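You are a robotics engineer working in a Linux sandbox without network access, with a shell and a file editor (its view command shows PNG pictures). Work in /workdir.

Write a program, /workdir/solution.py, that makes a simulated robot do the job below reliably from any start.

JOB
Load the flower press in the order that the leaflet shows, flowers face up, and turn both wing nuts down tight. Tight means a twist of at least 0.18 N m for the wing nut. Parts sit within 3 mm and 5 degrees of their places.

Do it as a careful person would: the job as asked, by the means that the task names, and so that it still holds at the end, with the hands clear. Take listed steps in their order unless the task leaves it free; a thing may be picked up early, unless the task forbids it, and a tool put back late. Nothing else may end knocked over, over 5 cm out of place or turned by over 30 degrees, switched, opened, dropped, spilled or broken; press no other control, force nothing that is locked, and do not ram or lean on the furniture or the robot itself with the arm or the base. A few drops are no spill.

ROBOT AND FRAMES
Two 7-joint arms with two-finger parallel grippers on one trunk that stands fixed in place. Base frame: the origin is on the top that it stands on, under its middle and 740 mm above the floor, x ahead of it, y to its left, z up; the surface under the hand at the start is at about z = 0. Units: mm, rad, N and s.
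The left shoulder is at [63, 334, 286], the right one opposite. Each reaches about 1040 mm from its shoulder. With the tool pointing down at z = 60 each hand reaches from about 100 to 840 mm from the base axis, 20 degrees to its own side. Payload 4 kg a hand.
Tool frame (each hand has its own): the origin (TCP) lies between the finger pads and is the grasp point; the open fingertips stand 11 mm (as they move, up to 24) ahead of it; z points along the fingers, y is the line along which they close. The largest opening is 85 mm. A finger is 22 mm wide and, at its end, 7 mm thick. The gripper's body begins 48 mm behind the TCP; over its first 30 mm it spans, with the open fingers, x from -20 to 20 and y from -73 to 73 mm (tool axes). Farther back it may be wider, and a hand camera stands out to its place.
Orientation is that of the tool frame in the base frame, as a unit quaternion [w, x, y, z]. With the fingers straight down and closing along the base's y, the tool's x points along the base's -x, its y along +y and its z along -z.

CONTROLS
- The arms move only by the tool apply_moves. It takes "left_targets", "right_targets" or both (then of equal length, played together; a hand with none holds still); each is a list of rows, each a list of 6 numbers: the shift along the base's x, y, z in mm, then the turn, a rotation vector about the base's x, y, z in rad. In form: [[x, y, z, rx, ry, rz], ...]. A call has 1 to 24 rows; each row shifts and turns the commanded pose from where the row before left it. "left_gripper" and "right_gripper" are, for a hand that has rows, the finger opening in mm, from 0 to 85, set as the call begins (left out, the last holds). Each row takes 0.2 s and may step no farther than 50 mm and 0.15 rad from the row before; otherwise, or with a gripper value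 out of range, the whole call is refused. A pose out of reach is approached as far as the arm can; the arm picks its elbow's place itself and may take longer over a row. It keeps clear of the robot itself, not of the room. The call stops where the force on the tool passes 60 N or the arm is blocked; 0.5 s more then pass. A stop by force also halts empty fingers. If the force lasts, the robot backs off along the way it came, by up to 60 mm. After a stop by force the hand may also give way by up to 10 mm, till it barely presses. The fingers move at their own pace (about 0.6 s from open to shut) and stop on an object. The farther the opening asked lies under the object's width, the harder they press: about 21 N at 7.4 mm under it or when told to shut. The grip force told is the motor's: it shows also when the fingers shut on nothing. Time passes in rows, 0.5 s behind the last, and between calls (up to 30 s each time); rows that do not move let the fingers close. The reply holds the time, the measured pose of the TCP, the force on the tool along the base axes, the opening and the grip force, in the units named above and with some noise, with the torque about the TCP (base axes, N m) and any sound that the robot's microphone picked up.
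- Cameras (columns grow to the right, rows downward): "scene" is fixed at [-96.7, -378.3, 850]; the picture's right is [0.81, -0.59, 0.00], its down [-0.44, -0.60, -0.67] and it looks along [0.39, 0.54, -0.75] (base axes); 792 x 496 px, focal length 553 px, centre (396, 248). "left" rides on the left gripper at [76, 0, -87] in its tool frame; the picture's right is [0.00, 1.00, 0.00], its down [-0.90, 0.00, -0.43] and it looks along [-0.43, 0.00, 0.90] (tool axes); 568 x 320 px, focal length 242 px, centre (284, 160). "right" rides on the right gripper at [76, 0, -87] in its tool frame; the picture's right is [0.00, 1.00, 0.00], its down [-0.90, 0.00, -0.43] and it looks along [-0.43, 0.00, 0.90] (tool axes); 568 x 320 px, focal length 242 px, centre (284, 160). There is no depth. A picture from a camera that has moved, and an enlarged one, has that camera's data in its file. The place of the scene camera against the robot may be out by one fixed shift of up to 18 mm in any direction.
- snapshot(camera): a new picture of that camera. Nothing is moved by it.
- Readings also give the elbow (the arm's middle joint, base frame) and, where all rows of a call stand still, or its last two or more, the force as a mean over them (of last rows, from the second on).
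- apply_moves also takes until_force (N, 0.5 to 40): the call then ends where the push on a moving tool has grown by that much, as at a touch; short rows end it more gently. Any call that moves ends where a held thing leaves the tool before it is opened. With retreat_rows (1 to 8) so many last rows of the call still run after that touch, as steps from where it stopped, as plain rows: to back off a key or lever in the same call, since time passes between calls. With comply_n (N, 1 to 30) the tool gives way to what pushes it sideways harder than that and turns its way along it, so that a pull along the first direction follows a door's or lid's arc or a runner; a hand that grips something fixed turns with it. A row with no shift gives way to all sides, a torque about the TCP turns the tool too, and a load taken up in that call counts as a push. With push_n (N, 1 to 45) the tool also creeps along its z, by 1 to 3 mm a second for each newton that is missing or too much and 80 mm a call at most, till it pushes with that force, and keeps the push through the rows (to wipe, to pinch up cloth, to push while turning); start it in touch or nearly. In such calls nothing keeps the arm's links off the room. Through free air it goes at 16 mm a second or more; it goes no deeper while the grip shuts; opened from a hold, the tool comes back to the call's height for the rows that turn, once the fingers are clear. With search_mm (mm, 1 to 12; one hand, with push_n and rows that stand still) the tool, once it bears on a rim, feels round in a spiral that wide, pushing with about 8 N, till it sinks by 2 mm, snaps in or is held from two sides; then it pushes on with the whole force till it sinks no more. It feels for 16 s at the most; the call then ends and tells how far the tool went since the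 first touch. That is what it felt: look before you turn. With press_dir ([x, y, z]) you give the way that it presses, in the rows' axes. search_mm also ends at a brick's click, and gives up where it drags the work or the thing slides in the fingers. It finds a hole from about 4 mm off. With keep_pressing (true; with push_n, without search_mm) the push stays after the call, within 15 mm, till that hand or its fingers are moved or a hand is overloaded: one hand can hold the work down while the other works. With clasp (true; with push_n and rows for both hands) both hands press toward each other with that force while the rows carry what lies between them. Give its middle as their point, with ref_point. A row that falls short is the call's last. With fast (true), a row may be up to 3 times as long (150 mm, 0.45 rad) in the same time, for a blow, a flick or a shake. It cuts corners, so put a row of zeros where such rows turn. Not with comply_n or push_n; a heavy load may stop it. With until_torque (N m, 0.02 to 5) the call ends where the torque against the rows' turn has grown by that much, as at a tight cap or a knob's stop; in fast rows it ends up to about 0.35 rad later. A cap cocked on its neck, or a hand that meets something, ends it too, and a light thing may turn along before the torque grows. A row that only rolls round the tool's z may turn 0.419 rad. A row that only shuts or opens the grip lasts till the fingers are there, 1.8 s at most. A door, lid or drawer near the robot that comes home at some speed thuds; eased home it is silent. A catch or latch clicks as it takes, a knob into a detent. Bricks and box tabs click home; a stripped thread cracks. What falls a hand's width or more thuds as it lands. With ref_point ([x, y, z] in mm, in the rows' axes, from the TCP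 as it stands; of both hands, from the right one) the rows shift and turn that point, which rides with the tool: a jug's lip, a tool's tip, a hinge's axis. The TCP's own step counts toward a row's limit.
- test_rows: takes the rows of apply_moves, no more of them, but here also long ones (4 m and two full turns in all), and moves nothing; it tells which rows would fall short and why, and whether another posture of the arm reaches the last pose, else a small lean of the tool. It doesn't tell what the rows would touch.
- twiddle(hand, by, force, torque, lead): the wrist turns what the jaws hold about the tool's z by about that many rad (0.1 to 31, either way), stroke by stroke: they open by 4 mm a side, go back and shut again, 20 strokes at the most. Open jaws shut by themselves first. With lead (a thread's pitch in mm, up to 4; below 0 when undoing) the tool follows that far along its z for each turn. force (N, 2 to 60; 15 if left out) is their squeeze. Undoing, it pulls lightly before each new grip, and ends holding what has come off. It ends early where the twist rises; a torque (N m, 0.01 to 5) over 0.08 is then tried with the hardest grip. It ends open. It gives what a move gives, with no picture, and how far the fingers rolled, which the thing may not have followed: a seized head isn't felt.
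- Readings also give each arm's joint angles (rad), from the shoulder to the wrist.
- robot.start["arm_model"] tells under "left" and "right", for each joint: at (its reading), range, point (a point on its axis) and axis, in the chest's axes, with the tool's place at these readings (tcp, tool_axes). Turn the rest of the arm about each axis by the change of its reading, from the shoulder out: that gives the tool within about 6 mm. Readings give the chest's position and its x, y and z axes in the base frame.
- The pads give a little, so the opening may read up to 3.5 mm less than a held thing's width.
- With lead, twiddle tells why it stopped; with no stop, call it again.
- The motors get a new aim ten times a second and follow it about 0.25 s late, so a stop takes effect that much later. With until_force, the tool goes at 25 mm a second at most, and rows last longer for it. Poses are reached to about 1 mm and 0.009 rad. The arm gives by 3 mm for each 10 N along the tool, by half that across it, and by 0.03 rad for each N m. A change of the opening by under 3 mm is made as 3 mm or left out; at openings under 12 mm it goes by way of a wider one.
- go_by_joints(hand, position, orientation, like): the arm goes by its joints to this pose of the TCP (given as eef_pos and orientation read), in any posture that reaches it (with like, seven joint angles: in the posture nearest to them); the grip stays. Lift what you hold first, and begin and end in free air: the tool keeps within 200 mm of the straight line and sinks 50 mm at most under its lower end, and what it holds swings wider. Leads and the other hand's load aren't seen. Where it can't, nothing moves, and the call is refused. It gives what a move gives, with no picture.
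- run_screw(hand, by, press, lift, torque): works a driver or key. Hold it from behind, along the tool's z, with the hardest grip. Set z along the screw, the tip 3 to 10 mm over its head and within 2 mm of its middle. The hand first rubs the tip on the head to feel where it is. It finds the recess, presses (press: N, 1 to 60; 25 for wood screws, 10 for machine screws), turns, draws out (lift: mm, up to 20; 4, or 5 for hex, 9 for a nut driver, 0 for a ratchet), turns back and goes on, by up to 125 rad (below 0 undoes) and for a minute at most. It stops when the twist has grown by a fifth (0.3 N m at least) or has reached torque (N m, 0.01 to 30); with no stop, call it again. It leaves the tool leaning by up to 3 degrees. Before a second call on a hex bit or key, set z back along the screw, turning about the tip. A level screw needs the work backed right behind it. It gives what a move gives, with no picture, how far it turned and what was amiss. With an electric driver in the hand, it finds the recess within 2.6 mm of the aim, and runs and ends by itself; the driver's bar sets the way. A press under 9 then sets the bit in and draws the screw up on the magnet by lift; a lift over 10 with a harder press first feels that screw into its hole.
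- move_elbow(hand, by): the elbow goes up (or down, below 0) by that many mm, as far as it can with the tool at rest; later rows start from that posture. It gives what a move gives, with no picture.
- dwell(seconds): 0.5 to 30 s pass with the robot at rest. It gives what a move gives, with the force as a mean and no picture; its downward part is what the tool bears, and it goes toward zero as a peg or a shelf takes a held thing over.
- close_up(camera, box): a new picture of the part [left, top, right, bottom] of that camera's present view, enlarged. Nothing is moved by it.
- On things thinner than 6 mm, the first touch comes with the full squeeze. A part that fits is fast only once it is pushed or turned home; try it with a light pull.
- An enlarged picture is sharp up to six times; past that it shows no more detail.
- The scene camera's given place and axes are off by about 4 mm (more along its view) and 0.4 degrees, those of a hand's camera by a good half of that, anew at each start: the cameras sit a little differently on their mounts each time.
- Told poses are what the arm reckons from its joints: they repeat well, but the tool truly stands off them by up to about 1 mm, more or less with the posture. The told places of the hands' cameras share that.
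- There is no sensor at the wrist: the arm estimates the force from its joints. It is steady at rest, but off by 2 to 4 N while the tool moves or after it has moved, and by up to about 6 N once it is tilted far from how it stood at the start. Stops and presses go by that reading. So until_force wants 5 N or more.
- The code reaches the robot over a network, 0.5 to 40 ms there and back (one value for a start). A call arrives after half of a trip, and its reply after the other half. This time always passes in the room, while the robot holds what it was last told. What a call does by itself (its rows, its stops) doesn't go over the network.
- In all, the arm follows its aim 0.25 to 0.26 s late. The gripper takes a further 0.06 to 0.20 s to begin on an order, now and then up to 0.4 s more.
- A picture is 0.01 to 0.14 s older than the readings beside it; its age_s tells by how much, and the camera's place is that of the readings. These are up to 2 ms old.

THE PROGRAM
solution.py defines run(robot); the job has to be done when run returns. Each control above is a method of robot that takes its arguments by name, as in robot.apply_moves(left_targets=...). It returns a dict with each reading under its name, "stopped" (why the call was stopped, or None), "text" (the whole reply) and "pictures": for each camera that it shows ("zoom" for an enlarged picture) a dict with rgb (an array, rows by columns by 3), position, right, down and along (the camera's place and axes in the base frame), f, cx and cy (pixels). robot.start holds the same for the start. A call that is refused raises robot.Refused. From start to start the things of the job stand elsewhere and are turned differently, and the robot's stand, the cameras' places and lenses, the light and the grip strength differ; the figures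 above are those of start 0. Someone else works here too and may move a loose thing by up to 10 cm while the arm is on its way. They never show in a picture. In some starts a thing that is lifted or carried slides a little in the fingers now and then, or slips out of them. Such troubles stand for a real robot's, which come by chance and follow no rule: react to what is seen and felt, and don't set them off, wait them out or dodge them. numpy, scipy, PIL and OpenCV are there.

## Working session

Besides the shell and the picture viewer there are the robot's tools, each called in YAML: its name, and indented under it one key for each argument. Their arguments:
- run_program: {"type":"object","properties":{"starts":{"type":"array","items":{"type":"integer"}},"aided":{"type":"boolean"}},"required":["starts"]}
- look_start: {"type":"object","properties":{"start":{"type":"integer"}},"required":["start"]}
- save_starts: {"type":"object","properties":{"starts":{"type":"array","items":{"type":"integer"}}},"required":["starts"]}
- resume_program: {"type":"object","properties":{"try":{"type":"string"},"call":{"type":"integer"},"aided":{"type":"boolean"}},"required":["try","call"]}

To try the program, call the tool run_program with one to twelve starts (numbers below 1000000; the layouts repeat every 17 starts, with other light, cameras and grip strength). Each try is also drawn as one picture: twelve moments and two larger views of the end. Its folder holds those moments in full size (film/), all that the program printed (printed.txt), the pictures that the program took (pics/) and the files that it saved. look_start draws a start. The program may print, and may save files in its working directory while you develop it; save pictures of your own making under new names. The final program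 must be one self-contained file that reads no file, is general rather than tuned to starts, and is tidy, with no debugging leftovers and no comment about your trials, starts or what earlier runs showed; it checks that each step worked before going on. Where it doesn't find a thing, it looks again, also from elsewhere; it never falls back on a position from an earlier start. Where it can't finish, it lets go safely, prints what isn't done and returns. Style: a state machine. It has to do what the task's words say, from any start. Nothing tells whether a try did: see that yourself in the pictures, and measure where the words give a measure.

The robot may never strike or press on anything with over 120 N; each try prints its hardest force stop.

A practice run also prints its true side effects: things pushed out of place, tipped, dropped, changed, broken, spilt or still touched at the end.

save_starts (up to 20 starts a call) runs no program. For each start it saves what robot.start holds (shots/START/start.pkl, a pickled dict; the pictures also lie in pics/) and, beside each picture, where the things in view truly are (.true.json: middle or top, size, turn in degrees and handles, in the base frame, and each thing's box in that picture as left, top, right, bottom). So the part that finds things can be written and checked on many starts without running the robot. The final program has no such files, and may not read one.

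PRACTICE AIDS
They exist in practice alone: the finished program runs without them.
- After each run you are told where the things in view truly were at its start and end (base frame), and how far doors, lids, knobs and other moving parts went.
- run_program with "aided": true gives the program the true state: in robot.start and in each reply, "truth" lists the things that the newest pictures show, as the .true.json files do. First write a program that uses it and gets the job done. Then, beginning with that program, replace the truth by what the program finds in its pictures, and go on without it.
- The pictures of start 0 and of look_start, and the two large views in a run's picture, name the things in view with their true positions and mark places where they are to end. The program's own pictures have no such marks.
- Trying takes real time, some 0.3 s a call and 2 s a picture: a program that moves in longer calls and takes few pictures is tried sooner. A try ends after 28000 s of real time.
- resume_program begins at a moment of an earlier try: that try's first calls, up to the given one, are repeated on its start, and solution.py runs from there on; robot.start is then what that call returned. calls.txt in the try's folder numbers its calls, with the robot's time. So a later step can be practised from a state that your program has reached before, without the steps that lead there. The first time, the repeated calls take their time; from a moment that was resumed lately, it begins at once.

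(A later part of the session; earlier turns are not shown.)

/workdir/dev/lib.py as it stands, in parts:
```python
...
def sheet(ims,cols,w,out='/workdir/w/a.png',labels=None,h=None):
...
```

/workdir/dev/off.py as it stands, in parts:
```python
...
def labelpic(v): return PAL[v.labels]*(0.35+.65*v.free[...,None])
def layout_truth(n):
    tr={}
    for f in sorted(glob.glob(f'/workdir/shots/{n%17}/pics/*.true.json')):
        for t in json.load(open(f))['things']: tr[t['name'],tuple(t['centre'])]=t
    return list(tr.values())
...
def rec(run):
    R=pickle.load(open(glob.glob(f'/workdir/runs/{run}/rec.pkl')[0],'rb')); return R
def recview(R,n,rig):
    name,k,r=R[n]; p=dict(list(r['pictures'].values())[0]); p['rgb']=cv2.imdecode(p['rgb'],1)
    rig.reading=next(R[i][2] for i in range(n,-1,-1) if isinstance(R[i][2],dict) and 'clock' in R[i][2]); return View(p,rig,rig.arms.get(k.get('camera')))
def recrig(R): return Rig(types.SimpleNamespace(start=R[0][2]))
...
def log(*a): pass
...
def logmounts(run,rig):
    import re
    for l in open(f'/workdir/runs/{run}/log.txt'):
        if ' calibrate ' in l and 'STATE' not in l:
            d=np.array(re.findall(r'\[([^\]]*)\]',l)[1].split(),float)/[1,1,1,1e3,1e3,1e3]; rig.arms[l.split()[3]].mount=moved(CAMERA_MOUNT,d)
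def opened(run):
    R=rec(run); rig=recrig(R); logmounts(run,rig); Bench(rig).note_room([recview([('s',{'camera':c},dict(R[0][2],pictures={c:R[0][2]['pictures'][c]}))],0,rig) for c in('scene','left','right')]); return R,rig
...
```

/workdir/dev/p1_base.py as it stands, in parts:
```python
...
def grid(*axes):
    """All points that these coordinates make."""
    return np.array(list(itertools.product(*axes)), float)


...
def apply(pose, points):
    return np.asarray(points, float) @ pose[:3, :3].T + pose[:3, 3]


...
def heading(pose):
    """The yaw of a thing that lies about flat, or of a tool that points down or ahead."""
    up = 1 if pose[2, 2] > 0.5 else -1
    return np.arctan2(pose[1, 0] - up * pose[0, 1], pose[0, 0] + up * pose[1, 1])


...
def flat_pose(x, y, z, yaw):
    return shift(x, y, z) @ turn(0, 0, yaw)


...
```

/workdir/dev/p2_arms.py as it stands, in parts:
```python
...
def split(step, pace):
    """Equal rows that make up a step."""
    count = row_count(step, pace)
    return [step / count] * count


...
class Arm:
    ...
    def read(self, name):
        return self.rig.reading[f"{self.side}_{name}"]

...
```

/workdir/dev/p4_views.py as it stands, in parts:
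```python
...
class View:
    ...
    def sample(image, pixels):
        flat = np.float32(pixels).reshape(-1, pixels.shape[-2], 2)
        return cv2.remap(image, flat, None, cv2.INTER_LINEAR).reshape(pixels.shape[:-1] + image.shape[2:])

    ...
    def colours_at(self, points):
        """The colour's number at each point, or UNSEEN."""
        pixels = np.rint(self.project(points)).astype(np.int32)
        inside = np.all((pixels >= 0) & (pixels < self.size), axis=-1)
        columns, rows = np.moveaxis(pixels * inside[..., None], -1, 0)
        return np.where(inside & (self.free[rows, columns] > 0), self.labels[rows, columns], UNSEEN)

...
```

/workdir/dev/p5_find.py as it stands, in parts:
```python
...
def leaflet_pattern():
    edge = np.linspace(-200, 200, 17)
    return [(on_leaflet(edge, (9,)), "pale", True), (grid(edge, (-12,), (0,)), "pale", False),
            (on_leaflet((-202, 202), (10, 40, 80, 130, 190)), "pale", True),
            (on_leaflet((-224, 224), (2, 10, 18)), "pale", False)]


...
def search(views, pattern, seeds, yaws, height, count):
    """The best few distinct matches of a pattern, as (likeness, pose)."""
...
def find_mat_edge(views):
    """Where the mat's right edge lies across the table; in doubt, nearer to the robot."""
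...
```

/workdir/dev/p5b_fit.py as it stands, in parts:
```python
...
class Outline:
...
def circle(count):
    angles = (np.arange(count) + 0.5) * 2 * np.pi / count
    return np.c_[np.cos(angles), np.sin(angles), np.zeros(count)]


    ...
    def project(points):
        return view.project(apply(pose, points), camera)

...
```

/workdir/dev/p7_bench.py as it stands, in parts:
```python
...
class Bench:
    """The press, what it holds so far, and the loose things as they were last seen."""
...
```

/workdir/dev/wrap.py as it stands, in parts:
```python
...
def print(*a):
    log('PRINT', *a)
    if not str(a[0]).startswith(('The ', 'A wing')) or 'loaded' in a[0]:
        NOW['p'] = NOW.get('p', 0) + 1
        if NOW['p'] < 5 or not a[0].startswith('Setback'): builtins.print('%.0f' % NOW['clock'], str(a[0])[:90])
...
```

```bash
cd /workdir && sed -n 331,605p dev/p8_job.py
```

```text
        pose = tool_pose(*middle + (0, 0, fingertip(DRAG_OPENING)), heading(self.grip.pose(thing)))
        arm.travel(raised(pose, 100), DRAG_OPENING)
        arm.reach(raised(pose, 20))
        arm.feel_down_to(raised(pose, -4))
        way = way_out(thing, self.bench.obstacles(thing))
        descent = -0.6 * way @ thing.pose[:3, 2] / thing.pose[2, 2]
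        arm.command([STILL] * 3 + split(np.r_[way + (0, 0, descent), 0, 0, 0], 2.0), push_n=DRAG_PUSH)
        log('drag', way, arm.pose[:3, 3] - pose[:3, 3], arm.read('wrist_force'))  #DBG
        arm.rise_to(120)
        thing.pose = flat_pose(*thing.place + way, heading(thing.pose))
        return self.examine

    def turn_over(self):
        """A layer lies face down: hold it upright between the hands, and take it from its other side."""
        giver, taker, kind = self.arm, self.arm.other, self.thing.kind
        toward = np.sign(taker.shoulder[1]) * np.pi / 2
        giver.travel(raised(giver.pose, 100), within=ROUGHLY)
        giver.travel(tool_pose(*HANDOVER, toward, np.pi / 2))
        self.check_hold(self.look())
        layer = turned_over(self.carried())
        layer.pose = max(either_way(layer.pose), key=lambda way: way[2, 0])
        held_at = apply(inverse(layer.pose), giver.pose[:3, 3])[0]
        grip = Grip(taker, held_at + HANDOVER_GAP * (1 if held_at < 6 else -1), 0, 0, kind.width + 20)
        taker.travel(grip.pose(layer, 70), grip.opening)
        taker.reach(grip.pose(layer, -3), pace=10.0, within=1.5)
        log('handover', held_at, taker.error(grip.pose(layer, -3)))  #DBG
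        self.close_on(taker, kind)
        self.let_go()
        self.arm, self.thing, self.grip = taker, layer, grip
        self.set_hold(inverse(layer.pose) @ taker.pose)
        giver.reach(giver.pose @ shift(0, 0, -70), pace=20.0)
        self.use(taker)
        self.check_hold(self.look())
        strain, _ = easiest(taker, either_way(self.bench.seat), self.hold, kind)
        return self.bring_layer if strain < 1.5 else self.put_back

    def right_nut(self):
        """A nut lies on its side: take it by its wing tips, and tip it onto its flange at a free place."""
        wings = wings_of(self.thing)
        cost, grip, _ = self.plan_grip(wings, self.rig.arms.values())
        log('right', cost, grip.arm.side, grip.opening)  #DBG
        arm = self.use(grip.arm)
        self.failed.append((wings.place, grip))
        arm.travel(raised(grip.pose(wings), 100), grip.opening)
        self.take(wings, grip)
        pose = tool_pose(0, 0, 0, 0, RIGHTING_LEAN)
        rim = apply(pose @ inverse(self.hold), drum(10.5, 0))
        pose = self.bench.free_spot(arm, shift(*-rim[rim[:, 2].argmin()]) @ pose)
        log('spot', pose[:3, 3], heading(pose), arm.strain(pose))  #DBG
        self.set_down(pose)
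        return self.survey

    # States: a layer

    def bring_layer(self):
        """Carry the layer to the press, and measure both in the same pictures."""
        arm, bench, kind, views = self.arm, self.bench, self.thing.kind, []
        _, above = easiest(arm, either_way(raised(bench.press, CARRY_HEIGHT + 8)), self.hold, kind)
        camera_ahead = abs((self.hold @ arm.mount)[0, 3])
        for viewpoint in viewpoints(arm, above @ self.hold, BASE.length / 2 - camera_ahead, 110):
            arm.travel(viewpoint, within=ROUGHLY)
            view = self.look()
            self.check_hold(view)
            if not face_shown([view], kind, self.carried().pose):
                raise Trouble(f"the {kind.name} does not show its face")
            views.append(view.without(self.carried().solid(1.5)))
        return self.thread_layer if bench.measure_press(views) else self.bring_layer

    def thread_layer(self):
        """Lower the layer onto both posts; where it rests on one, try again a little to the side."""
        arm = self.arm
        press = aligned(self.bench.press, self.carried().pose)
        arm.travel(raised(press, CARRY_HEIGHT) @ self.hold)
        arm.reach(raised(press, POST_TOP + 9) @ self.hold, pace=10.0)
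        self.check_hold(self.look())
        for probe in PROBES:
            place = press @ shift(*probe, 0)
            arm.reach(raised(place, POST_TOP + 5) @ self.hold, pace=10.0, within=0.5)
            missing = arm.feel_down_to(raised(place, POST_TOP - 10) @ self.hold)
            log('in', probe, missing, difference(inverse(place) @ self.carried().pose, np.eye(4)) * [1, 1, 1, 80, 80, 80], arm.read('wrist_force'))  #DBG
            if max(missing, self.check_hold(self.look())) < 5:
                return self.lower_layer
            arm.reach(raised(arm.pose, 18 - missing), pace=10.0)
        arm.reach(raised(arm.pose, 30), pace=15.0)
        return self.bring_layer

    def lower_layer(self):
        arm, layer = self.arm, self.carried()
        tips = apply(self.hold, finger_outline(layer.kind.width))[:, 2].min()
        pose = raised(arm.pose, self.bench.height + max(-tips, 0) + 0.5 - layer.place[2])
        if arm.feel_down_to(pose) > 3:
            arm.feel_down_to(pose)
        log('seat', arm.pose[2, 3] - pose[2, 3], tips, arm.read('wrist_force'))  #DBG
        self.let_go()
        return self.inspect_layer

    def inspect_layer(self):
        arm, bench, kind = self.arm, self.bench, self.thing.kind
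        arm.reach(raised(arm.pose, 110), pace=25.0)
        view = self.look()
        with contextlib.suppress(Trouble):
            bench.measure_press([view.without(Thing(kind, bench.seat).solid(3))])
        fit = fit_edges([view], outline_of(kind), bench.seat, ON_POSTS, 4.0)
        layer = Thing(kind, fit.pose, face_shown([view], kind, fit.pose) > 0.65)
        log('inspect', fit.support, layer.face_up, difference(fit.pose, bench.seat))  #DBG
        if fit.support < 0.5 or not bench.seated(layer):
            raise Trouble(f"the {kind.name} does not lie in its place")
        return self.count_layer

    def count_layer(self):
        print(f"The {self.thing.kind.name} is in the press.")
        self.bench.forget(self.thing)
        self.bench.layers += 1
        self.bench.home = self.bench.press
        self.failed.clear()
        return self.choose

    # States: a wing nut

    def slide_press(self):
        """Slide the press over the mat by its top board."""
        bench, goal = self.bench, self.bench.better_place()
        board, way = bench.top_layer, goal @ inverse(bench.press)
        cost, grip = choose_grip(self.rig.arms.values(), board, bench.obstacles(board),
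                                 lambda arm, hold: arm.strain(way @ board.pose @ hold))
        log('slide', cost, grip.arm.side, grip.along, grip.lean, goal[:3, 3] - bench.press[:3, 3])  #DBG
        arm = self.use(grip.arm)
        arm.travel(grip.pose(board, 100), grip.opening)
        if bench.measure_press([self.look()]):
            arm.reach(grip.pose(bench.top_layer, 30), within=2.0)
            if arm.feel_down_to(grip.pose(bench.top_layer)) > 6:
                raise Trouble("a finger meets something beside the top board")
            self.close_on(arm, BOARD)
            grasp = inverse(bench.press) @ arm.pose
            arm.line(goal @ grasp, pace=5.0, until_force=SLIDING_FORCE)
            press = arm.pose @ inverse(grasp)
            bench.press = flat_pose(*press[:2, 3], 0, heading(press))
            self.let_go()
            arm.reach(raised(arm.pose, 100), pace=25.0)
            bench.measure_press([self.look()])
        return self.choose

    def bring_nut(self):
        """Carry the nut to a free post, measure the post's top, and set the nut on it."""
        arm, bench = self.arm, self.bench
        _, self.stroke_yaw, self.end = self.plan_stroke(arm)
        log('stroke plan', _, self.stroke_yaw, self.end)  #DBG
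        axes = turn(0, 0, self.stroke_yaw - heading(self.hold))
        arm.travel(shift(*bench.post(self.end) + (0, 0, 60)) @ axes @ self.hold)
        if not bench.measure_press([self.look().without(self.carried().solid(5))]):
            return self.bring_nut
        post, views = bench.post(self.end), []
        for viewpoint in viewpoints(arm, shift(*post + (0, 0, 25)) @ axes @ self.hold, -25, 28):
            arm.reach(viewpoint, within=ROUGHLY)
            views.append(look_closely(arm, post, 40).without(self.carried().solid(4)))
        fit = fit_shape(views, POST_SHAPE, [shift(*post + step) for step in grid((-3, 0, 3), (-3, 0, 3), (0,))],
                        (1, 1, 1, 0, 0, 0))
        log('post', fit.support, fit.pose[:3, 3], fit.pose[:3, 3] - post)  #DBG
        if fit.support < 0.75:
            raise Trouble("the post is not where it was")
        self.check_hold(self.look(self.carried()))
        arm.reach(shift(*fit.pose[:2, 3], POST_TOP + 9) @ axes @ self.hold, within=0.5)
        return self.set_nut

    def set_nut(self):
        """Lower the nut onto the post, and feel round for it if it does not sink."""
        arm, hold = self.arm, self.hold
        if arm.opening < NUT.width - 5:
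            raise Trouble("the wing nut has slid in the fingers")
        self.note_nut(self.end)
        arm.feel_down_to(raised(arm.pose, THREAD_START + hold[2, 3] - arm.pose[2, 3]))
        log('nut down', (arm.pose @ inverse(hold))[:3, 3], arm.read('wrist_force'))  #DBG
        for search in ({}, {"search_mm": 3.0}):
            if arm.pose[2, 3] - hold[2, 3] > THREAD_START + 1.6 and arm.opening > NUT.width - 5:
                arm.command([STILL] * 4, push_n=START_PUSH, **search)
                log('searched', search, (arm.pose @ inverse(hold))[:3, 3])  #DBG
        if abs(arm.pose[2, 3] - hold[2, 3] - THREAD_START) > 2.2 or arm.opening < NUT.width - 5:
            raise Trouble("the wing nut may not be on its post")
        return self.turn_nut

    def turn_nut(self):
        """One clockwise stroke. The nut is tight once the twist has grown amply, or takes the press along."""
        arm, bench, twists = self.arm, self.bench, self.twists[self.arm]
        push = HOLDING_PUSH if self.strokes else START_PUSH
        arm.check(arm.command([STILL] * 4, push_n=push, keep_pressing=True))
        bench.measure_press([self.look()])
        resting_yaw, tight = heading(bench.press), False
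        low = self.strokes > 10 or self.nut_height < STACK_TOP + 1.8
        remaining = np.pi + wrap(heading(arm.pose) - self.stroke_yaw)
        n0 = len(twists)  #DBG
        while remaining > 0.03 and not tight:
            step = min(remaining, FINE_STEP if low else COARSE_STEP)
            arm.roll(-step, push)
            remaining -= step
            twists.append(arm.read("moment")[2])
            growth = np.mean(twists[-3:]) - np.median(twists)
            low = low or twists[-1] - np.median(twists) > AMPLE_TWIST
            if low and (growth > SOME_TWIST or len(twists) < 12 or remaining <= 0.03):
                bench.measure_press([self.look()])
                tight = growth > AMPLE_TWIST or wrap(resting_yaw - heading(bench.press)) > PRESS_FOLLOWS
        log('stroke', self.strokes, np.array(twists[n0:]), 'turned', wrap(resting_yaw - heading(bench.press)), 'F', arm.read('wrist_force'), arm.opening, arm.pose[:3, 3], 'base', np.median(twists), 'h', self.nut_height)  #DBG
        self.nut_height -= 0.4 * THREAD_PITCH
        self.strokes += 1
        place = arm.pose[:2, 3]
        arm.ease_off()
        arm.set_fingers(WINGS_CLEAR)
        arm.reach(self.tool_at_nut(place, heading(arm.pose)), within=2.5)
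        if tight or self.strokes == MOST_STROKES:
            return self.count_nut if tight and self.nut_height < STACK_TOP + 2.5 else self.abandon_nut
        return self.regrip_nut

    def regrip_nut(self):
        """Roll back with open fingers; the nut, seen from both sides, is then taken by its hub."""
        arm = self.arm
        nut = Thing(NUT, shift(*arm.pose[:2, 3], self.nut_height))
        views = [self.look(nut)]
        for _ in range(2):
            arm.roll(np.pi / 2)
            arm.raise_elbow()
        views.append(self.look(nut))
        fit = fit_shape(views, NUT_SHAPE, [nut.pose @ turn(0, 0, yaw) for yaw in HALF_TURN], (1, 1, 1, 0, 0, 0.06))
        log('regrip', self.strokes, fit.support, fit.pose[:3, 3], difference(fit.pose, nut.pose)[:3])  #DBG
        if fit.support < 0.65:
            if self.strokes < 2:
                del self.bench.nuts[self.end]
            raise Trouble("no wing nut is seen on the post")
        yaw = self.stroke_yaw + wrap(heading(fit.pose) - NUT_FLAT - self.stroke_yaw + 1.2, np.pi) - 1.2
        pose = self.tool_at_nut(fit.pose[:2, 3], yaw)
        arm.reach(raised(pose, max(arm.pose[2, 3] - pose[2, 3], 0)), opening=WINGS_CLEAR)
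        arm.reach(pose, pace=8.0, within=0.7)
        self.close_on(arm, NUT)
        self.nut_height = min(self.nut_height, arm.pose[2, 3] - ON_FLANGE)
        return self.turn_nut

    def return_to_nut(self):
        """After a setback, go back to the nut that is on its post but not tight."""
        bench = self.bench
        plans = [(self.plan_stroke(arm, [self.end]), arm) for arm in self.rig.arms.values()]
        (_, self.stroke_yaw, _), arm = min(plans, key=lambda plan: plan[0][0] - 0.5 * bool(self.twists[plan[1]]))
        self.use(arm).travel(tool_pose(*bench.post(self.end) + (0, 0, 100), self.stroke_yaw - np.pi), WINGS_CLEAR)
        if not bench.measure_press([self.look()]):
            return self.return_to_nut
        arm.reach(tool_pose(*bench.post(self.end) + (0, 0, 55), self.stroke_yaw - np.pi))
        return self.regrip_nut

    def count_nut(self):
        self.arm.reach(raised(self.arm.pose, 45), pace=15.0)
        print("A wing nut is tight.")
        self.bench.nuts[self.end] = True
        self.failed.clear()
        return self.choose

    def abandon_nut(self):
        print("Giving up: a wing nut does not come down tight on the top board.")
        return None

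    # The end

    def leave(self):
        """Set down what is held, take the hands away, and tell what is not done."""
        for arm in (self.arm, self.arm.other):
            with contextlib.suppress(Trouble, self.rig.robot.Refused):
                if len(arm.load):
                    arm.feel_down_to(raised(arm.pose, -self.carried().solid()[:, 2].min()))
                    self.let_go()
                elif arm.read("grip_force") > 5:
                    arm.ease_off()
                    arm.set_fingers(FULL_OPENING)
                arm.withdraw()
        left = self.bench.left_to_do()
        print("Not done: " + "; ".join(left) + "." if left else "The press is loaded and both wing nuts are tight.")


def run(robot):
    Job(robot).run()
```

```bash
cd /workdir && cat dev/off.py dev/lib.py dev/wrap.py dev/drop.py dev/recheck.py && ls runs | tail -30
```

```text
exec(open('/workdir/dev/lib.py').read())
import os,types,time,json
exec(compile(''.join(open(f).read() for f in sorted(glob.glob('/workdir/dev/p[1-8]*_*.py'))),'parts','exec'))
RUNS=['014_start9','014_start4']+['015_start%d'%i for i in(0,12,1000,15,2,7,16,5)]
KINDS={k.name:k for k in LAYERS+(BASE,NUT)}
def exact(run): return run+'/../'+run
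def open_run(run):
    S=pickle.load(open(f'/workdir/runs/{run}/shots.pkl','rb')); n=int(run.split('start')[1])
    rig=Rig(types.SimpleNamespace(start=pickle.load(open(f'/workdir/shots/{n if os.path.exists(f"/workdir/shots/{n}") else n%17}/start.pkl','rb'))))
    return S,rig
def view(p,rig):
    p['rgb']=cv2.imdecode(p['png'],1); rig.reading=p['state']
    v=View(p,rig,rig.arms.get(p['cam'])); v.tag=p['tag']; v.truth=p['truth']; del p['rgb']; return v
def things(truth):
    out=[]
    for t in truth or []:
        if t['name'] in KINDS:
            th=Thing(KINDS[t['name']],flat_pose(*t['centre'][:2],t['centre'][2]-t['size'][2]/2-(.5 if t['size'][2]%2 else 0),np.radians(t['yaw']))); th.tilt=t['tilt']; out.append(th)
    return out
PAL=np.array([(70,90,130),(230,230,230),(0,180,0),(255,100,180),(130,0,255),(200,90,0),(240,220,120),(255,255,0),(0,0,0)])
def labelpic(v): return PAL[v.labels]*(0.35+.65*v.free[...,None])
def layout_truth(n):
    tr={}
    for f in sorted(glob.glob(f'/workdir/shots/{n%17}/pics/*.true.json')):
        for t in json.load(open(f))['things']: tr[t['name'],tuple(t['centre'])]=t
    return list(tr.values())
def drawfit(v,outline,pose,k=3):
    im=cv2.resize(v.rgb,None,fx=k,fy=k,interpolation=cv2.INTER_CUBIC).clip(0,255).astype('u1'); n,(P,U,A,D)=trace(v,outline,pose,v.pose,1.0)
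    for u in v.project(apply(pose,outline.points)): cv2.circle(im,tuple(np.int32((u+.5)*k)),1,(0,0,255),-1)
    m=np.sum((v.project(apply(pose,P))-U)*A,1)/D
    for u,mm in zip(U,m): cv2.circle(im,tuple(np.int32((u+.5)*k)),2,(0,255,0) if abs(mm)<2 else (255,0,0),-1)
    return im
def calibrate(S,rig,verbose=False):
    for h,a in rig.arms.items():
        V=[view(p,rig) for p in S if p['tag']=='calib' and p['cam']==h]
        if not V: continue
        T=[t for v in V for t in things(v.truth)]; b=[t for t in T if t.kind is BASE][0]; top=max([t.place[2]+t.kind.height for t in T if np.linalg.norm(t.place[:2]-b.place[:2])<8])
        if top>17: V=[v.without(apply(b.pose,grid((-95,95),(-27,27),(16,top)))) if 0 else v for v in V]
        t0=time.time(); F=fit_edges(V,outline_of(BASE),b.pose,ON_TABLE,calibrate=True); a.mount=F.mount
        if verbose: print(h,'top',top,'sup %.2f'%F.support,'base',difference(F.pose,b.pose)*[1,1,1,57,57,57],'mount',difference(F.mount,CAMERA_MOUNT)*[1,1,1,1e3,1e3,1e3],'single',np.array([(inverse(F.pose)@fit_edges([v],outline_of(BASE),F.pose,(10,10,5,.001,.001,.1)).pose)[:3,3] for v in V]).T.round(1).tolist(),'%.1fs'%(time.time()-t0))
def drawshape(v,shape,pose,show=False):
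    c=shape.paint(v,pose); im=v.rgb.copy()
    if show:
        g=np.median(v.tones[(c<0)&(v.free>0)],axis=0); im=np.dstack([127+127*np.clip(shape.evidence(v,g),-1,1)*v.free]*3)
    im[cv2.morphologyEx(np.uint8(c>0),cv2.MORPH_GRADIENT,np.ones((2,2)))>0]=(0,0,255); return im
def rec(run):
    R=pickle.load(open(glob.glob(f'/workdir/runs/{run}/rec.pkl')[0],'rb')); return R
def recview(R,n,rig):
    name,k,r=R[n]; p=dict(list(r['pictures'].values())[0]); p['rgb']=cv2.imdecode(p['rgb'],1)
    rig.reading=next(R[i][2] for i in range(n,-1,-1) if isinstance(R[i][2],dict) and 'clock' in R[i][2]); return View(p,rig,rig.arms.get(k.get('camera')))
def recrig(R): return Rig(types.SimpleNamespace(start=R[0][2]))
def calls(run,a,b,side):
    R=rec(run); rig=recrig(R); arm=rig.arms[side]
    for n in range(a,b+1):
        name,k,r=R[n]
        if isinstance(r,str): print(n,name,r); continue
        if 'clock' in r: rig.reading=r
        rows=np.array(k.get(side+'_targets',[[0]*6])); 
        print(n,name,len(rows),rows.sum(0),{a:b for a,b in k.items() if 'targets' not in a and a not in('position','orientation','like')},'->',arm.pose[:3,3],'yaw %.2f'%heading(arm.pose),np.array(arm.read('joint angles')),'st %.1f'%arm.strain(arm.pose),[l[:170] for l in r['text'].split('\n') if not l.startswith(('left_','right_','chest','clock','picture'))])
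def log(*a): pass
def snaps(R,a,b): return [n for n in range(a,b+1) if R[n][0] in('snapshot','close_up')]
def logmounts(run,rig):
    import re
    for l in open(f'/workdir/runs/{run}/log.txt'):
        if ' calibrate ' in l and 'STATE' not in l:
            d=np.array(re.findall(r'\[([^\]]*)\]',l)[1].split(),float)/[1,1,1,1e3,1e3,1e3]; rig.arms[l.split()[3]].mount=moved(CAMERA_MOUNT,d)
def opened(run):
    R=rec(run); rig=recrig(R); logmounts(run,rig); Bench(rig).note_room([recview([('s',{'camera':c},dict(R[0][2],pictures={c:R[0][2]['pictures'][c]}))],0,rig) for c in('scene','left','right')]); return R,rig
def brief(run,a,b,side):
    R=rec(run); rig=recrig(R); arm=rig.arms[side]
    for n in range(a,b+1):
        name,k,r=R[n]
        if isinstance(r,str) or 'clock' not in r: continue
        rig.reading=r; rows=np.array(k.get(side+'_targets',[[0]*6])).sum(0)
        print(n,name[:6],rows[[2,5]],k.get(side+'_gripper',''),k.get('push_n',''),'%.1f'%r['clock'],arm.pose[:3,3].round(1),'yaw %.2f'%heading(arm.pose),'op',arm.opening,arm.read('wrist_force'),arm.read('moment')[2],(r['stopped'] or '')[:25])
import pickle,cv2,numpy as np,glob,sys
np.set_printoptions(precision=2,suppress=True,linewidth=200)
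def load(run):
    S=pickle.load(open(glob.glob(f'/workdir/runs/{run}*/shots.pkl')[0],'rb'))
    for p in S: p['rgb']=cv2.imdecode(p['png'],1)
    return S
def sheet(ims,cols,w,out='/workdir/w/a.png',labels=None,h=None):
    h=h or int(w*320/568); R=[]
    for i,im in enumerate(ims):
        im=np.clip(im,0,255).astype('u1')
        if im.ndim==2: im=np.dstack([im]*3)
        k=min(w/im.shape[1],h/im.shape[0]); im=cv2.resize(im[:,:,::-1],None,fx=k,fy=k,interpolation=cv2.INTER_AREA if k<1 else cv2.INTER_CUBIC)
        c=np.zeros((h,w,3),'u1'); c[:im.shape[0],:im.shape[1]]=im[:h,:w]
        if labels: cv2.putText(c,str(labels[i]),(4,14),0,.5,(0,0,255),1)
        R.append(c)
    while len(R)%cols: R.append(R[0]*0)
    cv2.imwrite(out,np.vstack([np.hstack(R[i:i+cols]) for i in range(0,len(R),cols)]))
def sub(f,a,b):
    f=glob.glob('/workdir/dev/'+f+'_*.py')[0]; s=open(f).read(); assert s.count(a)==1,(f,s.count(a),a); open(f,'w').write(s.replace(a,b))


import builtins, pickle, time, traceback
np.set_printoptions(precision=2, suppress=True, linewidth=250)
LOG = []; REC = []; NOW = {'clock': 0, 'n': 0, 't0': time.time()}
def log(*a):
    a = ['%.2f' % x if isinstance(x, (float, np.floating)) else str(x) for x in a]
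    LOG.append('%4d %4.0f ' % (NOW['n'], NOW['clock']) + ' '.join(a))
def print(*a):
    log('PRINT', *a)
    if not str(a[0]).startswith(('The ', 'A wing')) or 'loaded' in a[0]:
        NOW['p'] = NOW.get('p', 0) + 1
        if NOW['p'] < 5 or not a[0].startswith('Setback'): builtins.print('%.0f' % NOW['clock'], str(a[0])[:90])
def slim(r):
    r = dict(r); r['pictures'] = {k: dict(p, rgb=cv2.imencode('.png', np.asarray(p['rgb']))[1]) for k, p in r.get('pictures', {}).items()}
    return r
class Spy:
    def __init__(s, robot): s.robot = robot; s.start = robot.start; s.Refused = robot.Refused; REC.append(('start', {}, slim(robot.start)))
    def __getattr__(s, name):
        def call(**k):
            NOW['n'] += 1
            try: r = getattr(s.robot, name)(**k)
            except s.Refused as e: REC.append((name, k, str(e))); log('REFUSED', name, e); raise
            REC.append((name, k, slim(r))); NOW['clock'] = r.get('clock', NOW['clock'])
            if r.get('stopped'): log('STOP', name, r['stopped'][:150])
            for l in r['text'].split('\n'):
                if 'sound' in l or 'microphone' in l or 'heard' in l: log('SOUND', l[:150])
            return r
        return call
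_run = run
def run(robot):
    try: _run(Spy(robot))
    except Exception: t = traceback.format_exc(); log(t); builtins.print(t[-700:])
    log('wall %.0f' % (time.time() - NOW['t0']))
    open('log.txt', 'w').write('\n'.join(LOG) + '\n'); pickle.dump(REC, open('rec.pkl', 'wb'))


# dev only: make carried things fall at a random place near the press (starts 100 and up; the number is told by the hand's start pose)
_bring = {'bring_layer': Job.bring_layer, 'bring_nut': Job.bring_nut}
DROPPED = collections.Counter()
def _dropper(name):
    def state(self):
        key = self.bench.layers, len(self.bench.nuts)
        seed = int(abs(self.rig.robot.start['left_eef_pos'][0] * 10 + self.rig.robot.start['right_eef_pos'][1] * 1000))
        chosen = np.random.default_rng(seed).permutation(8)[:DROPS]
        if sum(key) in chosen and DROPPED[key] < 1:
            DROPPED[key] += 1
            rng = np.random.default_rng(seed + 1 + sum(key))
            here = self.carried().pose
            for _ in range(40):
                share = rng.uniform(0, 1.1)
                xy = here[:2, 3] * (1 - share) + self.bench.press[:2, 3] * share + rng.uniform(-25, 25, 2)
                above = flat_pose(*xy, rng.uniform(92, 125), heading(here) + share * wrap(heading(self.bench.press) - heading(here), np.pi) + rng.uniform(-.2, .2))
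                above = above @ turn(rng.uniform(-.25, .25), rng.uniform(-.15, .15), 0)
                s, above = easiest(self.arm, [above], self.hold, self.thing.kind)
                if s < 0.7: break
            if s < 0.7: self.arm.travel(above @ self.hold, within=ROUGHLY)
            log('DROP', self.thing.kind.name, above[:3, 3], (inverse(self.bench.press) @ above)[:3, 3])
            self.arm.command([[0, rng.uniform(-12, 12), 0, 0, 0, 0]] * 3, self.arm.opening + 4)
            self.arm.set_fingers(80)
            self.set_hold(None)
            raise Trouble('dropped on purpose')
        return _bring[name](self)
    state.__name__ = name
    return state
DROPS = 3
Job.bring_layer, Job.bring_nut = _dropper('bring_layer'), _dropper('bring_nut')


# dev only: feel the first nut again at the very end
_leave = Job.leave
def leave(self):
    b = self.bench
    if not b.left_to_do():
        try:
            self.end = list(b.nuts)[0]; self.nut_height = 48.5; self.strokes = 12
            if self.return_to_nut() == self.regrip_nut:
                self.regrip_nut(); arm = self.arm; T = []
                arm.command([STILL] * 4, push_n=30, keep_pressing=True); T.append(arm.read('moment')[2])
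                for _ in range(6): arm.roll(-0.04, 30); T.append(arm.read('moment')[2])
                log('RECHECK', np.array(T), 'base', np.median(self.twists[arm] or [9]))
                arm.ease_off(); arm.set_fingers(WINGS_CLEAR); arm.reach(raised(arm.pose, 45))
        except Exception as e: log('RECHECK failed', e)
    _leave(self)
Job.leave = leave
022_start17
022_start19
022_start20
022_start21
022_start22
022_start24
022_start26
022_start28
022_start29
022_start31
022_start32
022_start33
023_start13
023_start17
023_start33
023_start34
023_start49
023_start51
024_start103
024_start104
024_start105
024_start106
024_start107
024_start108
024_start109
024_start110
024_start111
024_start112
024_start113
024_start114
```

```bash
cd /workdir && cut -c1-260 runs/024_start104/log.txt | sed -n 1,200p
```

```text
   0    0 STATE begin
   2    4 STATE survey
  14   19 sight press False [340.93 149.43   0.  ]
  14   19 survey [340.93 149.43   0.  ] ('vent', [266.0, 439.0], 1.0, True) ('felt', [344.0, 481.0], 1.0, True) ('vent', [424.0, -110.0], 1.0, True) ('top ', [560.0, -104.0], 1.0, True) ('dais', [337.0, -120.0], 0.98, True) ('wing', [187.0, 78.0], 0.97, True) 
  14   19 STATE choose
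  14   19 STATE calibrate
  30   42 calibrate left 4 0.96 0.06 [341.43 146.16  -0.03] [ 1.51 -0.83 -3.33  2.73  5.7   0.23]
  30   42 STATE choose
  30   42 STATE calibrate
  52   74 calibrate right 4 0.95 0.06 [341.11 146.44   0.02] [-2.68  1.49  1.8   5.19  5.88 -0.06]
  52   74 STATE choose
  52   74 choose vent card [ 424.47 -110.31   10.  ] True 0.49 right 0 3.14 0 68
  52   74 STATE examine
  67   93 measure vent card 0.94 0.08 [ 424.   -113.64   12.  ] [96.15  0.  ] True
  67   93 STATE pick
  67   93 pick 0.34 0 3.14 0 68
  70   95 measure vent card 0.90 0.07 [ 423.52 -113.66   12.  ] [96.18  0.  ] True
  72   98 down -0.33 0.76
  75  101 hold 0.96 0.14 1.18 [ 0.19  0.72  0.4   0.   -0.   -0.  ]
  75  101 STATE bring_layer
  81  110 hold 0.95 0.12 0.50 [-0.48 -0.47  0.15  0.   -0.   -0.  ]
  83  112 hold 0.93 0.12 0.45 [ 0.04  0.03  0.13  0.    0.   -0.  ]
  83  112 press 0.90 0.10 [341.19 146.64   0.06] 100.99 False False
  83  112 STATE thread_layer
  86  114 hold 0.94 0.12 0.12 [-0.06  0.05  0.11  0.   -0.   -0.  ]
  91  118 in (0, 0) -0.18 [-0.1  -0.02 48.83  0.35  0.47  0.29] [2.4, -1.4, 0.1]
  92  118 hold 0.96 0.14 0.39 [ 0.15  0.   -0.12  0.   -0.    0.  ]
  92  118 STATE lower_layer
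  93  120 seat -0.11 -5.57 [1.4, -0.5, 0.2]
  94  121 STATE inspect_layer
  96  123 press 1.00 0.10 [341.04 146.58   0.05] 101.16 False False
  96  123 inspect 0.96 True [-0.74 -0.48  1.23 -0.01  0.    0.  ]
  96  123 STATE count_layer
  96  123 PRINT The vent card is in the press.
  96  123 STATE choose
  96  123 choose violet blotter [188.56 395.68  10.  ] True 1.43 right 0 0 0.35 68
  96  123 STATE examine
 105  132 measure violet blotter 0.94 0.11 [186.56 400.55  12.  ] [118.59   0.  ] True
 105  132 STATE pick
 105  132 pick 1.57 0 0 0.35 68
 108  134 measure violet blotter 0.96 0.10 [186.73 400.63  12.  ] [118.48   0.  ] True
 110  136 down -0.16 0.84
 113  139 hold 0.97 0.21 0.80 [ 0.66 -0.59  0.7   0.    0.    0.  ]
 113  139 STATE bring_layer
 115  141 hold 0.97 0.19 0.59 [-0.13  0.09 -0.18 -0.   -0.   -0.  ]
 117  144 hold 0.97 0.19 0.41 [ 0.06  0.    0.03 -0.    0.    0.  ]
 117  144 press 1.00 0.21 [341.1  145.74   0.29] 101.27 False False
 117  144 STATE thread_layer
 121  148 hold 0.96 0.20 0.19 [ 0.   -0.03 -0.01  0.   -0.    0.  ]
 126  152 in (0, 0) -0.96 [-0.41 -0.19 48.05  0.3  -0.14  0.18] [-0.5, 0.1, -0.1]
 127  152 hold 0.94 0.19 0.55 [-0.13 -0.03  0.2   0.    0.   -0.  ]
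 127  152 STATE lower_layer
 128  154 seat 0.07 -5.37 [-1.5, 0.1, 0.0]
 129  155 STATE inspect_layer
 131  156 press 1.00 0.33 [341.   146.08   0.31] 101.15 False False
 131  156 inspect 0.96 True [-0.05 -0.97  1.   -0.   -0.    0.  ]
 131  156 STATE count_layer
 131  156 PRINT The violet blotter is in the press.
 131  156 STATE choose
 131  156 choose felt pad [344.16 480.67  10.  ] True 0.62 left 0 0 0 68
 131  156 STATE examine
 141  168 measure felt pad 0.99 0.08 [340.81 485.01  12.  ] [118.45   0.  ] True
 141  168 STATE pick
 141  168 pick 0.88 0 0 0.20 68
 144  170 measure felt pad 0.97 0.07 [340.82 484.97  12.  ] [118.5   0. ] True
 148  174 down 0.30 1.08
 151  177 hold 0.96 0.20 1.99 [-0.24 -0.19  1.58  0.    0.   -0.  ]
 151  177 STATE bring_layer
 160  189 hold 0.89 0.19 0.81 [0.65 0.02 0.01 0.   0.01 0.  ]
 162  191 hold 0.94 0.19 1.73 [ 0.26  0.3  -1.24  0.   -0.01 -0.  ]
 162  191 press 0.99 0.15 [341.2  145.64  -0.06] 101.26 False False
 162  191 STATE thread_layer
 165  193 hold 0.91 0.22 1.23 [-0.58  0.35  1.02  0.   -0.   -0.  ]
 170  198 in (0, 0) 0.16 [ 0.28  0.24 49.15  0.42  0.24 -0.4 ] [2.1, -0.9, 1.0]
 171  198 hold 0.96 0.21 2.02 [ 0.65 -0.74 -1.06 -0.   -0.01 -0.  ]
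 171  198 STATE lower_layer
 172  199 seat 0.14 -4.98 [2.8, -0.9, -0.3]
 173  200 STATE inspect_layer
 175  202 press 1.00 0.32 [341.42 145.83   0.24] 101.30 False False
 175  202 inspect 0.86 True [-0.6  -0.6   2.38 -0.   -0.   -0.  ]
 175  202 STATE count_layer
 175  202 PRINT The felt pad is in the press.
 175  202 STATE choose
 175  202 choose daisy blotter [ 338.6  -125.07   10.  ] True 0.41 right 0 3.14 0 68
 175  202 STATE examine
 186  215 measure daisy blotter 0.95 0.08 [ 336.41 -122.76   12.  ] [96.11  0.  ] True
 186  215 STATE pick
 186  215 pick 0.83 0 3.14 0.20 68
 190  218 measure daisy blotter 0.91 0.07 [ 336.08 -122.75   12.  ] [96.22  0.  ] True
 192  221 down -0.30 0.63
 195  224 hold 1.00 0.16 1.15 [-0.55  1.11  0.15 -0.    0.    0.  ]
 195  224 STATE bring_layer
 197  227 DROP daisy blotter [354.37 170.77 109.23] [ 21.95 -17.56 108.99]
 199  229 PRINT Setback: dropped on purpose
 199  229 STATE recover
 199  229 STATE survey
 205  234 survey [341.42 145.83   0.24] ('vent', [264.0, 442.0], 1.0, True) ('top ', [560.0, -104.0], 1.0, True) ('wing', [184.0, 81.0], 0.97, True) ('wing', [215.0, -15.0], 0.97, True) ('wing', [259.0, -74.0], 0.85, True) ('dais', [384.0, 157.0], 0.73, True) 
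 205  234 STATE choose
 205  234 choose daisy blotter [384.47 157.46  10.  ] True 3.18 left 0 0 0 68
 205  234 STATE examine
 212  244 measure daisy blotter 0.91 0.11 [379.01 164.27  18.58] [101.    37.42] True
 212  244 STATE drag
 215  248 STOP apply_moves stopped in row 5 (left hand): the force on the tool changed by as much as was asked; the commanded pose now lies on the row's line, as far along as th
 216  252 drag [31.18  6.09 -0.  ] [ 31.84   4.59 -14.94] [1.9, -1.8, 10.2]
 217  254 STATE examine
 223  258 measure daisy blotter 0.93 0.10 [383.23 165.19  16.35] [101.16  33.93] True
 223  258 STATE drag
 226  262 STOP apply_moves stopped in row 5 (left hand): the force on the tool changed by as much as was asked; the commanded pose now lies on the row's line, as far along as th
 227  266 drag [32.57  6.39 -0.  ] [ 34.39   6.04 -15.16] [2.9, -1.5, 8.8]
 228  268 STATE examine
 234  273 measure daisy blotter 0.95 0.10 [385.73 166.03  15.56] [101.08  32.25] True
 234  273 STATE pick
 234  273 pick 3.87 12 0 0 63
 237  276 measure daisy blotter 0.94 0.06 [386.13 166.28  14.69] [101.19  32.2 ] True
 239  278 down 1.32 1.86
 240  280 PRINT Setback: the fingers did not close on the daisy blotter as they should
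 240  280 STATE recover
 242  282 STATE survey
 249  290 survey [341.42 145.83   0.24] ('vent', [264.0, 441.0], 1.0, True) ('top ', [560.0, -104.0], 1.0, True) ('wing', [184.0, 80.0], 0.97, True) ('wing', [215.0, -15.0], 0.94, True) ('wing', [259.0, -74.0], 0.85, True) ('dais', [386.0, 163.0], 0.81, True) 
 249  290 STATE choose
 249  290 choose daisy blotter [386.01 163.03  10.  ] True 6.00 right 0 3.14 0 68
 249  290 STATE examine
 256  300 measure daisy blotter 0.94 0.10 [382.99 165.27  16.18] [101.23  33.16] True
 256  300 STATE drag
 259  305 STOP apply_moves stopped in row 6 (right hand): the force on the tool changed by as much as was asked; the commanded pose now lies on the row's line, as far along as t
 260  310 drag [32.85  6.5  -0.  ] [ 31.23   9.79 -13.73] [-3.7, -3.2, 13.1]
 261  312 STATE examine
 267  315 measure daisy blotter 0.97 0.09 [389.   165.96  11.82] [101.29  24.21] True
 267  315 STATE drag
 270  319 STOP apply_moves stopped in row 5 (right hand): the force on the tool changed by as much as was asked; the commanded pose now lies on the row's line, as far along as t
 271  324 drag [35.77  7.17 -0.  ] [34.75 10.27 -9.27] [-5.3, -3.5, 15.7]
 272  326 STATE examine
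 278  331 measure daisy blotter 0.96 0.08 [399.3  169.34   9.8 ] [101.51  18.03] True
 278  331 STATE pick
 278  331 pick 9.00 -12 3.14 0 63
 281  333 measure daisy blotter 0.96 0.06 [399.42 169.24   9.54] [101.5   17.73] True
 283  336 down 0.03 0.62
 286  339 hold 0.92 0.08 1.27 [ 0.12  1.17 -0.55  0.    0.01 -0.  ]
 286  339 STATE bring_layer
 288  340 hold 0.96 0.07 0.17 [-0.01 -0.01 -0.11 -0.   -0.    0.  ]
 290  342 hold 0.97 0.06 0.28 [ 0.   -0.   -0.09  0.   -0.   -0.  ]
 290  342 press 0.83 0.33 [340.11 145.48   0.44] 100.97 1.28 False
 290  342 STATE thread_layer
 293  345 hold 0.95 0.07 0.51 [-0.03 -0.03  0.07 -0.    0.    0.  ]
 298  351 STOP apply_moves stopped in row 3 (right hand): the held thing left the tool; the commanded pose is now the measured one
 298  351 in (0, 0) 1.98 [-0.02 -1.71 50.98 -0.52 -0.03  0.2 ] [2.7, -1.2, -1.1]
 299  351 PRINT Setback: the daisy blotter has left the fingers
 299  351 STATE recover
 301  353 STATE survey
 307  358 survey [340.11 145.48   0.44] ('vent', [264.0, 442.0], 1.0, True) ('top ', [561.0, -103.0], 1.0, True) ('dais', [361.0, 162.0], 0.97, True) ('wing', [183.0, 82.0], 0.94, True) ('wing', [259.0, -74.0], 0.85, True) ('wing', [218.0, -13.0], 0.83, True) 
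 307  358 STATE choose
 307  358 choose daisy blotter [360.59 161.85  10.  ] True 5.98 left 12 0 0 63
 307  358 STATE examine
 314  369 measure daisy blotter 0.89 0.10 [354.59 146.6   46.06] [94.82 10.13] True
 314  369 STATE pick
 314  369 pick 1.55 12 0 0 68
 317  372 measure daisy blotter 0.90 0.07 [354.8  146.45  45.93] [94.89 10.27] True
 319  375 down 0.02 0.41
 322  377 hold 0.94 0.08 0.88 [ 0.13  0.12 -0.64  0.   -0.   -0.  ]
 322  377 STATE bring_layer
 324  379 hold 0.98 0.07 0.48 [ 0.   -0.01 -0.05  0.    0.    0.  ]
 326  381 hold 0.98 0.07 0.82 [-0.02 -0.01 -0.17 -0.   -0.01 -0.  ]
 326  381 press 0.84 0.25 [343.23 145.73   0.46] 102.86 7.15 False
 326  381 STATE thread_layer
 329  383 hold 0.94 0.07 0.77 [-0.03 -0.08  0.37  0.    0.    0.  ]
 334  388 in (0, 0) -0.04 [ 0.04 -0.19 48.94 -0.59 -0.14 -0.14] [2.5, 0.6, -1.2]
 335  388 hold 0.98 0.07 0.24 [ 0.03  0.02 -0.09  0.    0.   -0.  ]
 335  388 STATE lower_layer
 336  389 seat -0.38 -4.38 [1.3, -0.4, 0.1]
 337  390 STATE inspect_layer
 339  392 press 1.00 0.15 [342.61 145.59   0.57] 102.68 False False
 339  392 inspect 0.92 True [ 0.48  0.54  1.2   0.    0.   -0.  ]
 339  392 STATE count_layer
 339  392 PRINT The daisy blotter is in the press.
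 339  392 STATE choose
 339  392 choose vent card [521.7  310.45  10.  ] True 1.34 left 0 0 0 68
 339  392 STATE examine
 344  401 STOP apply_moves stopped in row 3 (left hand): the force on the tool passed its limit at 60 N (the readings are from after the stop); the commanded pose is now the mea
 344  401 PRINT Setback: the left hand stopped in row 3 (left hand): the force on the tool passed its limit at 60 N (the readings are from after the stop)
 344  401 STATE recover
 344  401 STATE survey
 349  405 survey [342.61 145.59   0.57] ('vent', [264.0, 442.0], 1.0, True) ('top ', [559.0, -104.0], 1.0, True) ('wing', [184.0, 82.0], 0.97, True) ('wing', [215.0, -16.0], 0.89, True) ('wing', [259.0, -74.0], 0.85, True) ('top ', [584.0, 31.0], 0.77, False) 
 349  405 STATE choose
 349  405 choose vent card [263.73 441.96  10.  ] True 1.60 right 0 0 0.50 68
 349  405 STATE examine
 360  425 measure vent card 0.93 0.12 [264.05 442.26  12.  ] [118.51   0.  ] True
 360  425 STATE pick
 360  425 pick 1.33 0 0 0.50 68
 363  429 measure vent card 0.95 0.11 [264.05 442.55  12.  ] [118.49   0.  ] True
 367  433 down -0.19 0.60
 370  436 hold 0.99 0.30 0.86 [ 0.72 -0.66  0.38 -0.    0.01  0.  ]
 370  436 STATE bring_layer
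 372  438 hold 0.96 0.33 0.43 [-0.36 -0.06  0.33 -0.   -0.    0.  ]
 374  440 hold 1.00 0.29 1.26 [-0.13  0.16 -0.69  0.   -0.01 -0.  ]
 374  440 press 0.00 0.66 [342.66 145.71   0.55] 102.65 False False
 374  440 STATE thread_layer
 377  443 hold 0.96 0.29 4.45 [ 0.19 -0.54  1.96  0.    0.02  0.01]
 379  445 in (0, 0) -0.02 [ 0.48 -0.46 49.    0.06 -0.16 -0.11] [0.9, -2.1, 0.2]
 380  445 hold 0.95 0.31 2.81 [-0.44  0.28 -1.29  0.   -0.02 -0.  ]
 380  445 STATE lower_layer
```

```bash
cd /workdir && cat > w/l1.py <<'E'
exec(open('/workdir/dev/off.py').read())
import sys
for run in sys.argv[1:]:
    R=rec(run); rig=recrig(R); logmounts(run,rig)
    V=[recview([('s',{'camera':c},dict(R[0][2],pictures={c:R[0][2]['pictures'][c]}))],0,rig) for c in('scene','left','right')]
    b=Bench(rig); rig.mat_corner[1]=min(rig.mat_corner[1],find_mat_edge(V))
    seeds = grid(np.arange(300, 740, 16), np.arange(-480, 590, 30))
    def f(V):
        m=search(V, leaflet_pattern(), seeds, np.arange(-2.5, -0.6, 0.08), 0.0, 8)
        return [(round(float(s),2),p[:2,3].round().tolist(),round(float(heading(p)),2)) for s,p in m[:2]]
    print(run,0,f(V),[ (t['name'],t['centre'],t['yaw']) for t in layout_truth(int(run.split('start')[1])) if 'leaf' in t['name']][:1])
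    for l in open(f'runs/{run}/log.txt'):
        if ' survey [' in l:
            n=int(l.split()[0]); V=[recview(R,i,rig) for i in (n-2,n-1,n)]
            print('  ',n,f(V))
E
python3 w/l1.py 024_start104 024_start103 024_start110
```

```text
024_start104 0 [(0.61, [522.0, 181.0], -1.38), (0.41, [712.0, 476.0], -1.24)] [('flower press leaflet', [615.0, 199.0, 133.0], -79.0)]
   14 [(0.59, [670.0, 574.0], -1.38), (0.5, [715.0, 458.0], -1.18)]
   205 [(0.49, [524.0, 183.0], -1.4), (0.48, [564.0, 192.0], -1.39)]
   249 [(0.48, [522.0, 181.0], -1.39), (0.45, [671.0, 567.0], -1.37)]
   307 [(0.49, [718.0, 461.0], -1.21), (0.49, [523.0, 182.0], -1.4)]
   349 [(0.58, [595.0, 204.0], -1.42), (0.47, [554.0, 186.0], -1.43)]
   412 [(0.57, [599.0, 206.0], -1.44), (0.5, [499.0, -486.0], -2.58)]
   842 [(0.53, [597.0, 205.0], -1.44), (0.47, [554.0, 186.0], -1.43)]
   868 [(0.54, [592.0, 206.0], -1.4), (0.46, [554.0, 185.0], -1.43)]
   892 [(0.56, [597.0, 200.0], -1.41), (0.47, [554.0, 187.0], -1.43)]
   914 [(0.56, [598.0, 201.0], -1.42), (0.48, [553.0, 187.0], -1.43)]
   934 [(0.61, [596.0, 205.0], -1.36), (0.42, [703.0, 416.0], -1.34)]
   970 [(0.61, [598.0, 202.0], -1.36), (0.44, [703.0, 420.0], -1.35)]
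   1004 [(0.61, [597.0, 203.0], -1.35), (0.44, [703.0, 420.0], -1.35)]
   1042 [(0.61, [600.0, 204.0], -1.36), (0.44, [703.0, 417.0], -1.34)]
   1075 [(0.61, [596.0, 204.0], -1.36), (0.46, [703.0, 417.0], -1.34)]
   1102 [(0.61, [596.0, 203.0], -1.35), (0.44, [503.0, -486.0], -2.58)]
024_start103 0 [(1.0, [520.0, 121.0], -1.4), (0.79, [645.0, 424.0], -2.55)] [('flower press leaflet', [615.0, 129.0, 133.0], -79.0)]
   19 [(1.0, [518.0, 119.0], -1.38), (0.63, [661.0, 569.0], -1.37)]
   176 [(1.0, [519.0, 120.0], -1.38), (0.63, [662.0, 573.0], -1.39)]
   357 [(1.0, [519.0, 119.0], -1.38), (0.63, [663.0, 574.0], -1.4)]
   411 [(1.0, [520.0, 121.0], -1.38), (0.63, [663.0, 574.0], -1.4)]
   461 [(1.0, [520.0, 120.0], -1.38), (0.67, [662.0, 569.0], -1.38)]
024_start110 0 [(1.0, [555.0, 6.0], -1.39), (0.51, [520.0, 202.0], -1.35)] [('flower press leaflet', [650.0, 23.0, 133.0], -79.0)]
   19 [(1.0, [556.0, 8.0], -1.39), (0.65, [685.0, 511.0], -1.39)]
   122 [(1.0, [556.0, 9.0], -1.39), (0.94, [685.0, 499.0], -1.38)]
   188 [(1.0, [557.0, 8.0], -1.38), (0.94, [685.0, 498.0], -1.38)]
   219 [(1.0, [556.0, 8.0], -1.39), (0.65, [684.0, 512.0], -1.38)]
   352 [(1.0, [557.0, 8.0], -1.39), (0.94, [685.0, 498.0], -1.38)]
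   402 [(1.0, [556.0, 8.0], -1.39), (0.8, [684.0, 503.0], -1.38)]
   439 [(1.0, [556.0, 9.0], -1.39), (0.75, [686.0, 512.0], -1.37)]
   823 [(1.0, [557.0, 9.0], -1.39), (0.75, [688.0, 513.0], -1.38)]
   844 [(1.0, [556.0, 8.0], -1.39), (0.9, [684.0, 500.0], -1.37)]
   862 [(1.0, [557.0, 7.0], -1.39), (0.94, [685.0, 500.0], -1.38)]
   883 [(1.0, [556.0, 7.0], -1.38), (0.65, [686.0, 512.0], -1.39)]
   901 [(1.0, [557.0, 9.0], -1.38), (0.75, [687.0, 511.0], -1.38)]
   923 [(1.0, [557.0, 9.0], -1.38), (0.77, [687.0, 512.0], -1.39)]
   944 [(1.0, [557.0, 8.0], -1.38), (0.94, [684.0, 500.0], -1.37)]
   966 [(1.0, [557.0, 8.0], -1.39), (0.73, [686.0, 509.0], -1.41)]
   984 [(1.0, [557.0, 8.0], -1.39), (0.9, [684.0, 500.0], -1.37)]
   1006 [(1.0, [555.0, 8.0], -1.39), (0.73, [690.0, 512.0], -1.4)]
   1025 [(1.0, [556.0, 8.0], -1.38), (0.65, [683.0, 510.0], -1.38)]
   1046 [(1.0, [556.0, 9.0], -1.38), (0.94, [686.0, 504.0], -1.38)]
```

```bash
cd /workdir && cat > w/l2.py <<'E'
exec(open('/workdir/dev/off.py').read())
run='024_start104'
R,rig=opened(run)
V=[recview(R,i,rig) for i in (12,13,14)]
ims=[]
pose=flat_pose(522,181,0,-1.38)
for v in V:
    im=v.rgb.copy(); lp=labelpic(v)
    for pts,c,w in leaflet_pattern():
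        for u in v.project(apply(pose,pts)):
            if np.all(np.abs(u)<3000): cv2.circle(lp,tuple(np.int32(u)),2,(0,255,255) if w else (255,0,0),-1)
    ims+=[im,lp]
sheet(ims,2,790,h=496)
v=V[0]
for pts,c,w in leaflet_pattern():
    P=apply(pose,pts); print(w,v.colours_at(P), np.median(v.sample(v.tones,v.project(P)),axis=0))
E
python3 w/l2.py
```

```text
True [0 0 0 0 0 0 0 0 0 0 0 0 0 0 0 0 0] [ 0.01 -0.01 -0.21]
False [2 2 0 0 0 0 0 0 0 0 0 0 0 0 0 0 0] [-0.01 -0.01 -0.14]
True [0 1 1 1 1 0 1 1 1 1] [ 0.13 -0.16  0.49]
False [0 0 0 0 0 0] [ 0.01 -0.02 -0.16]
```

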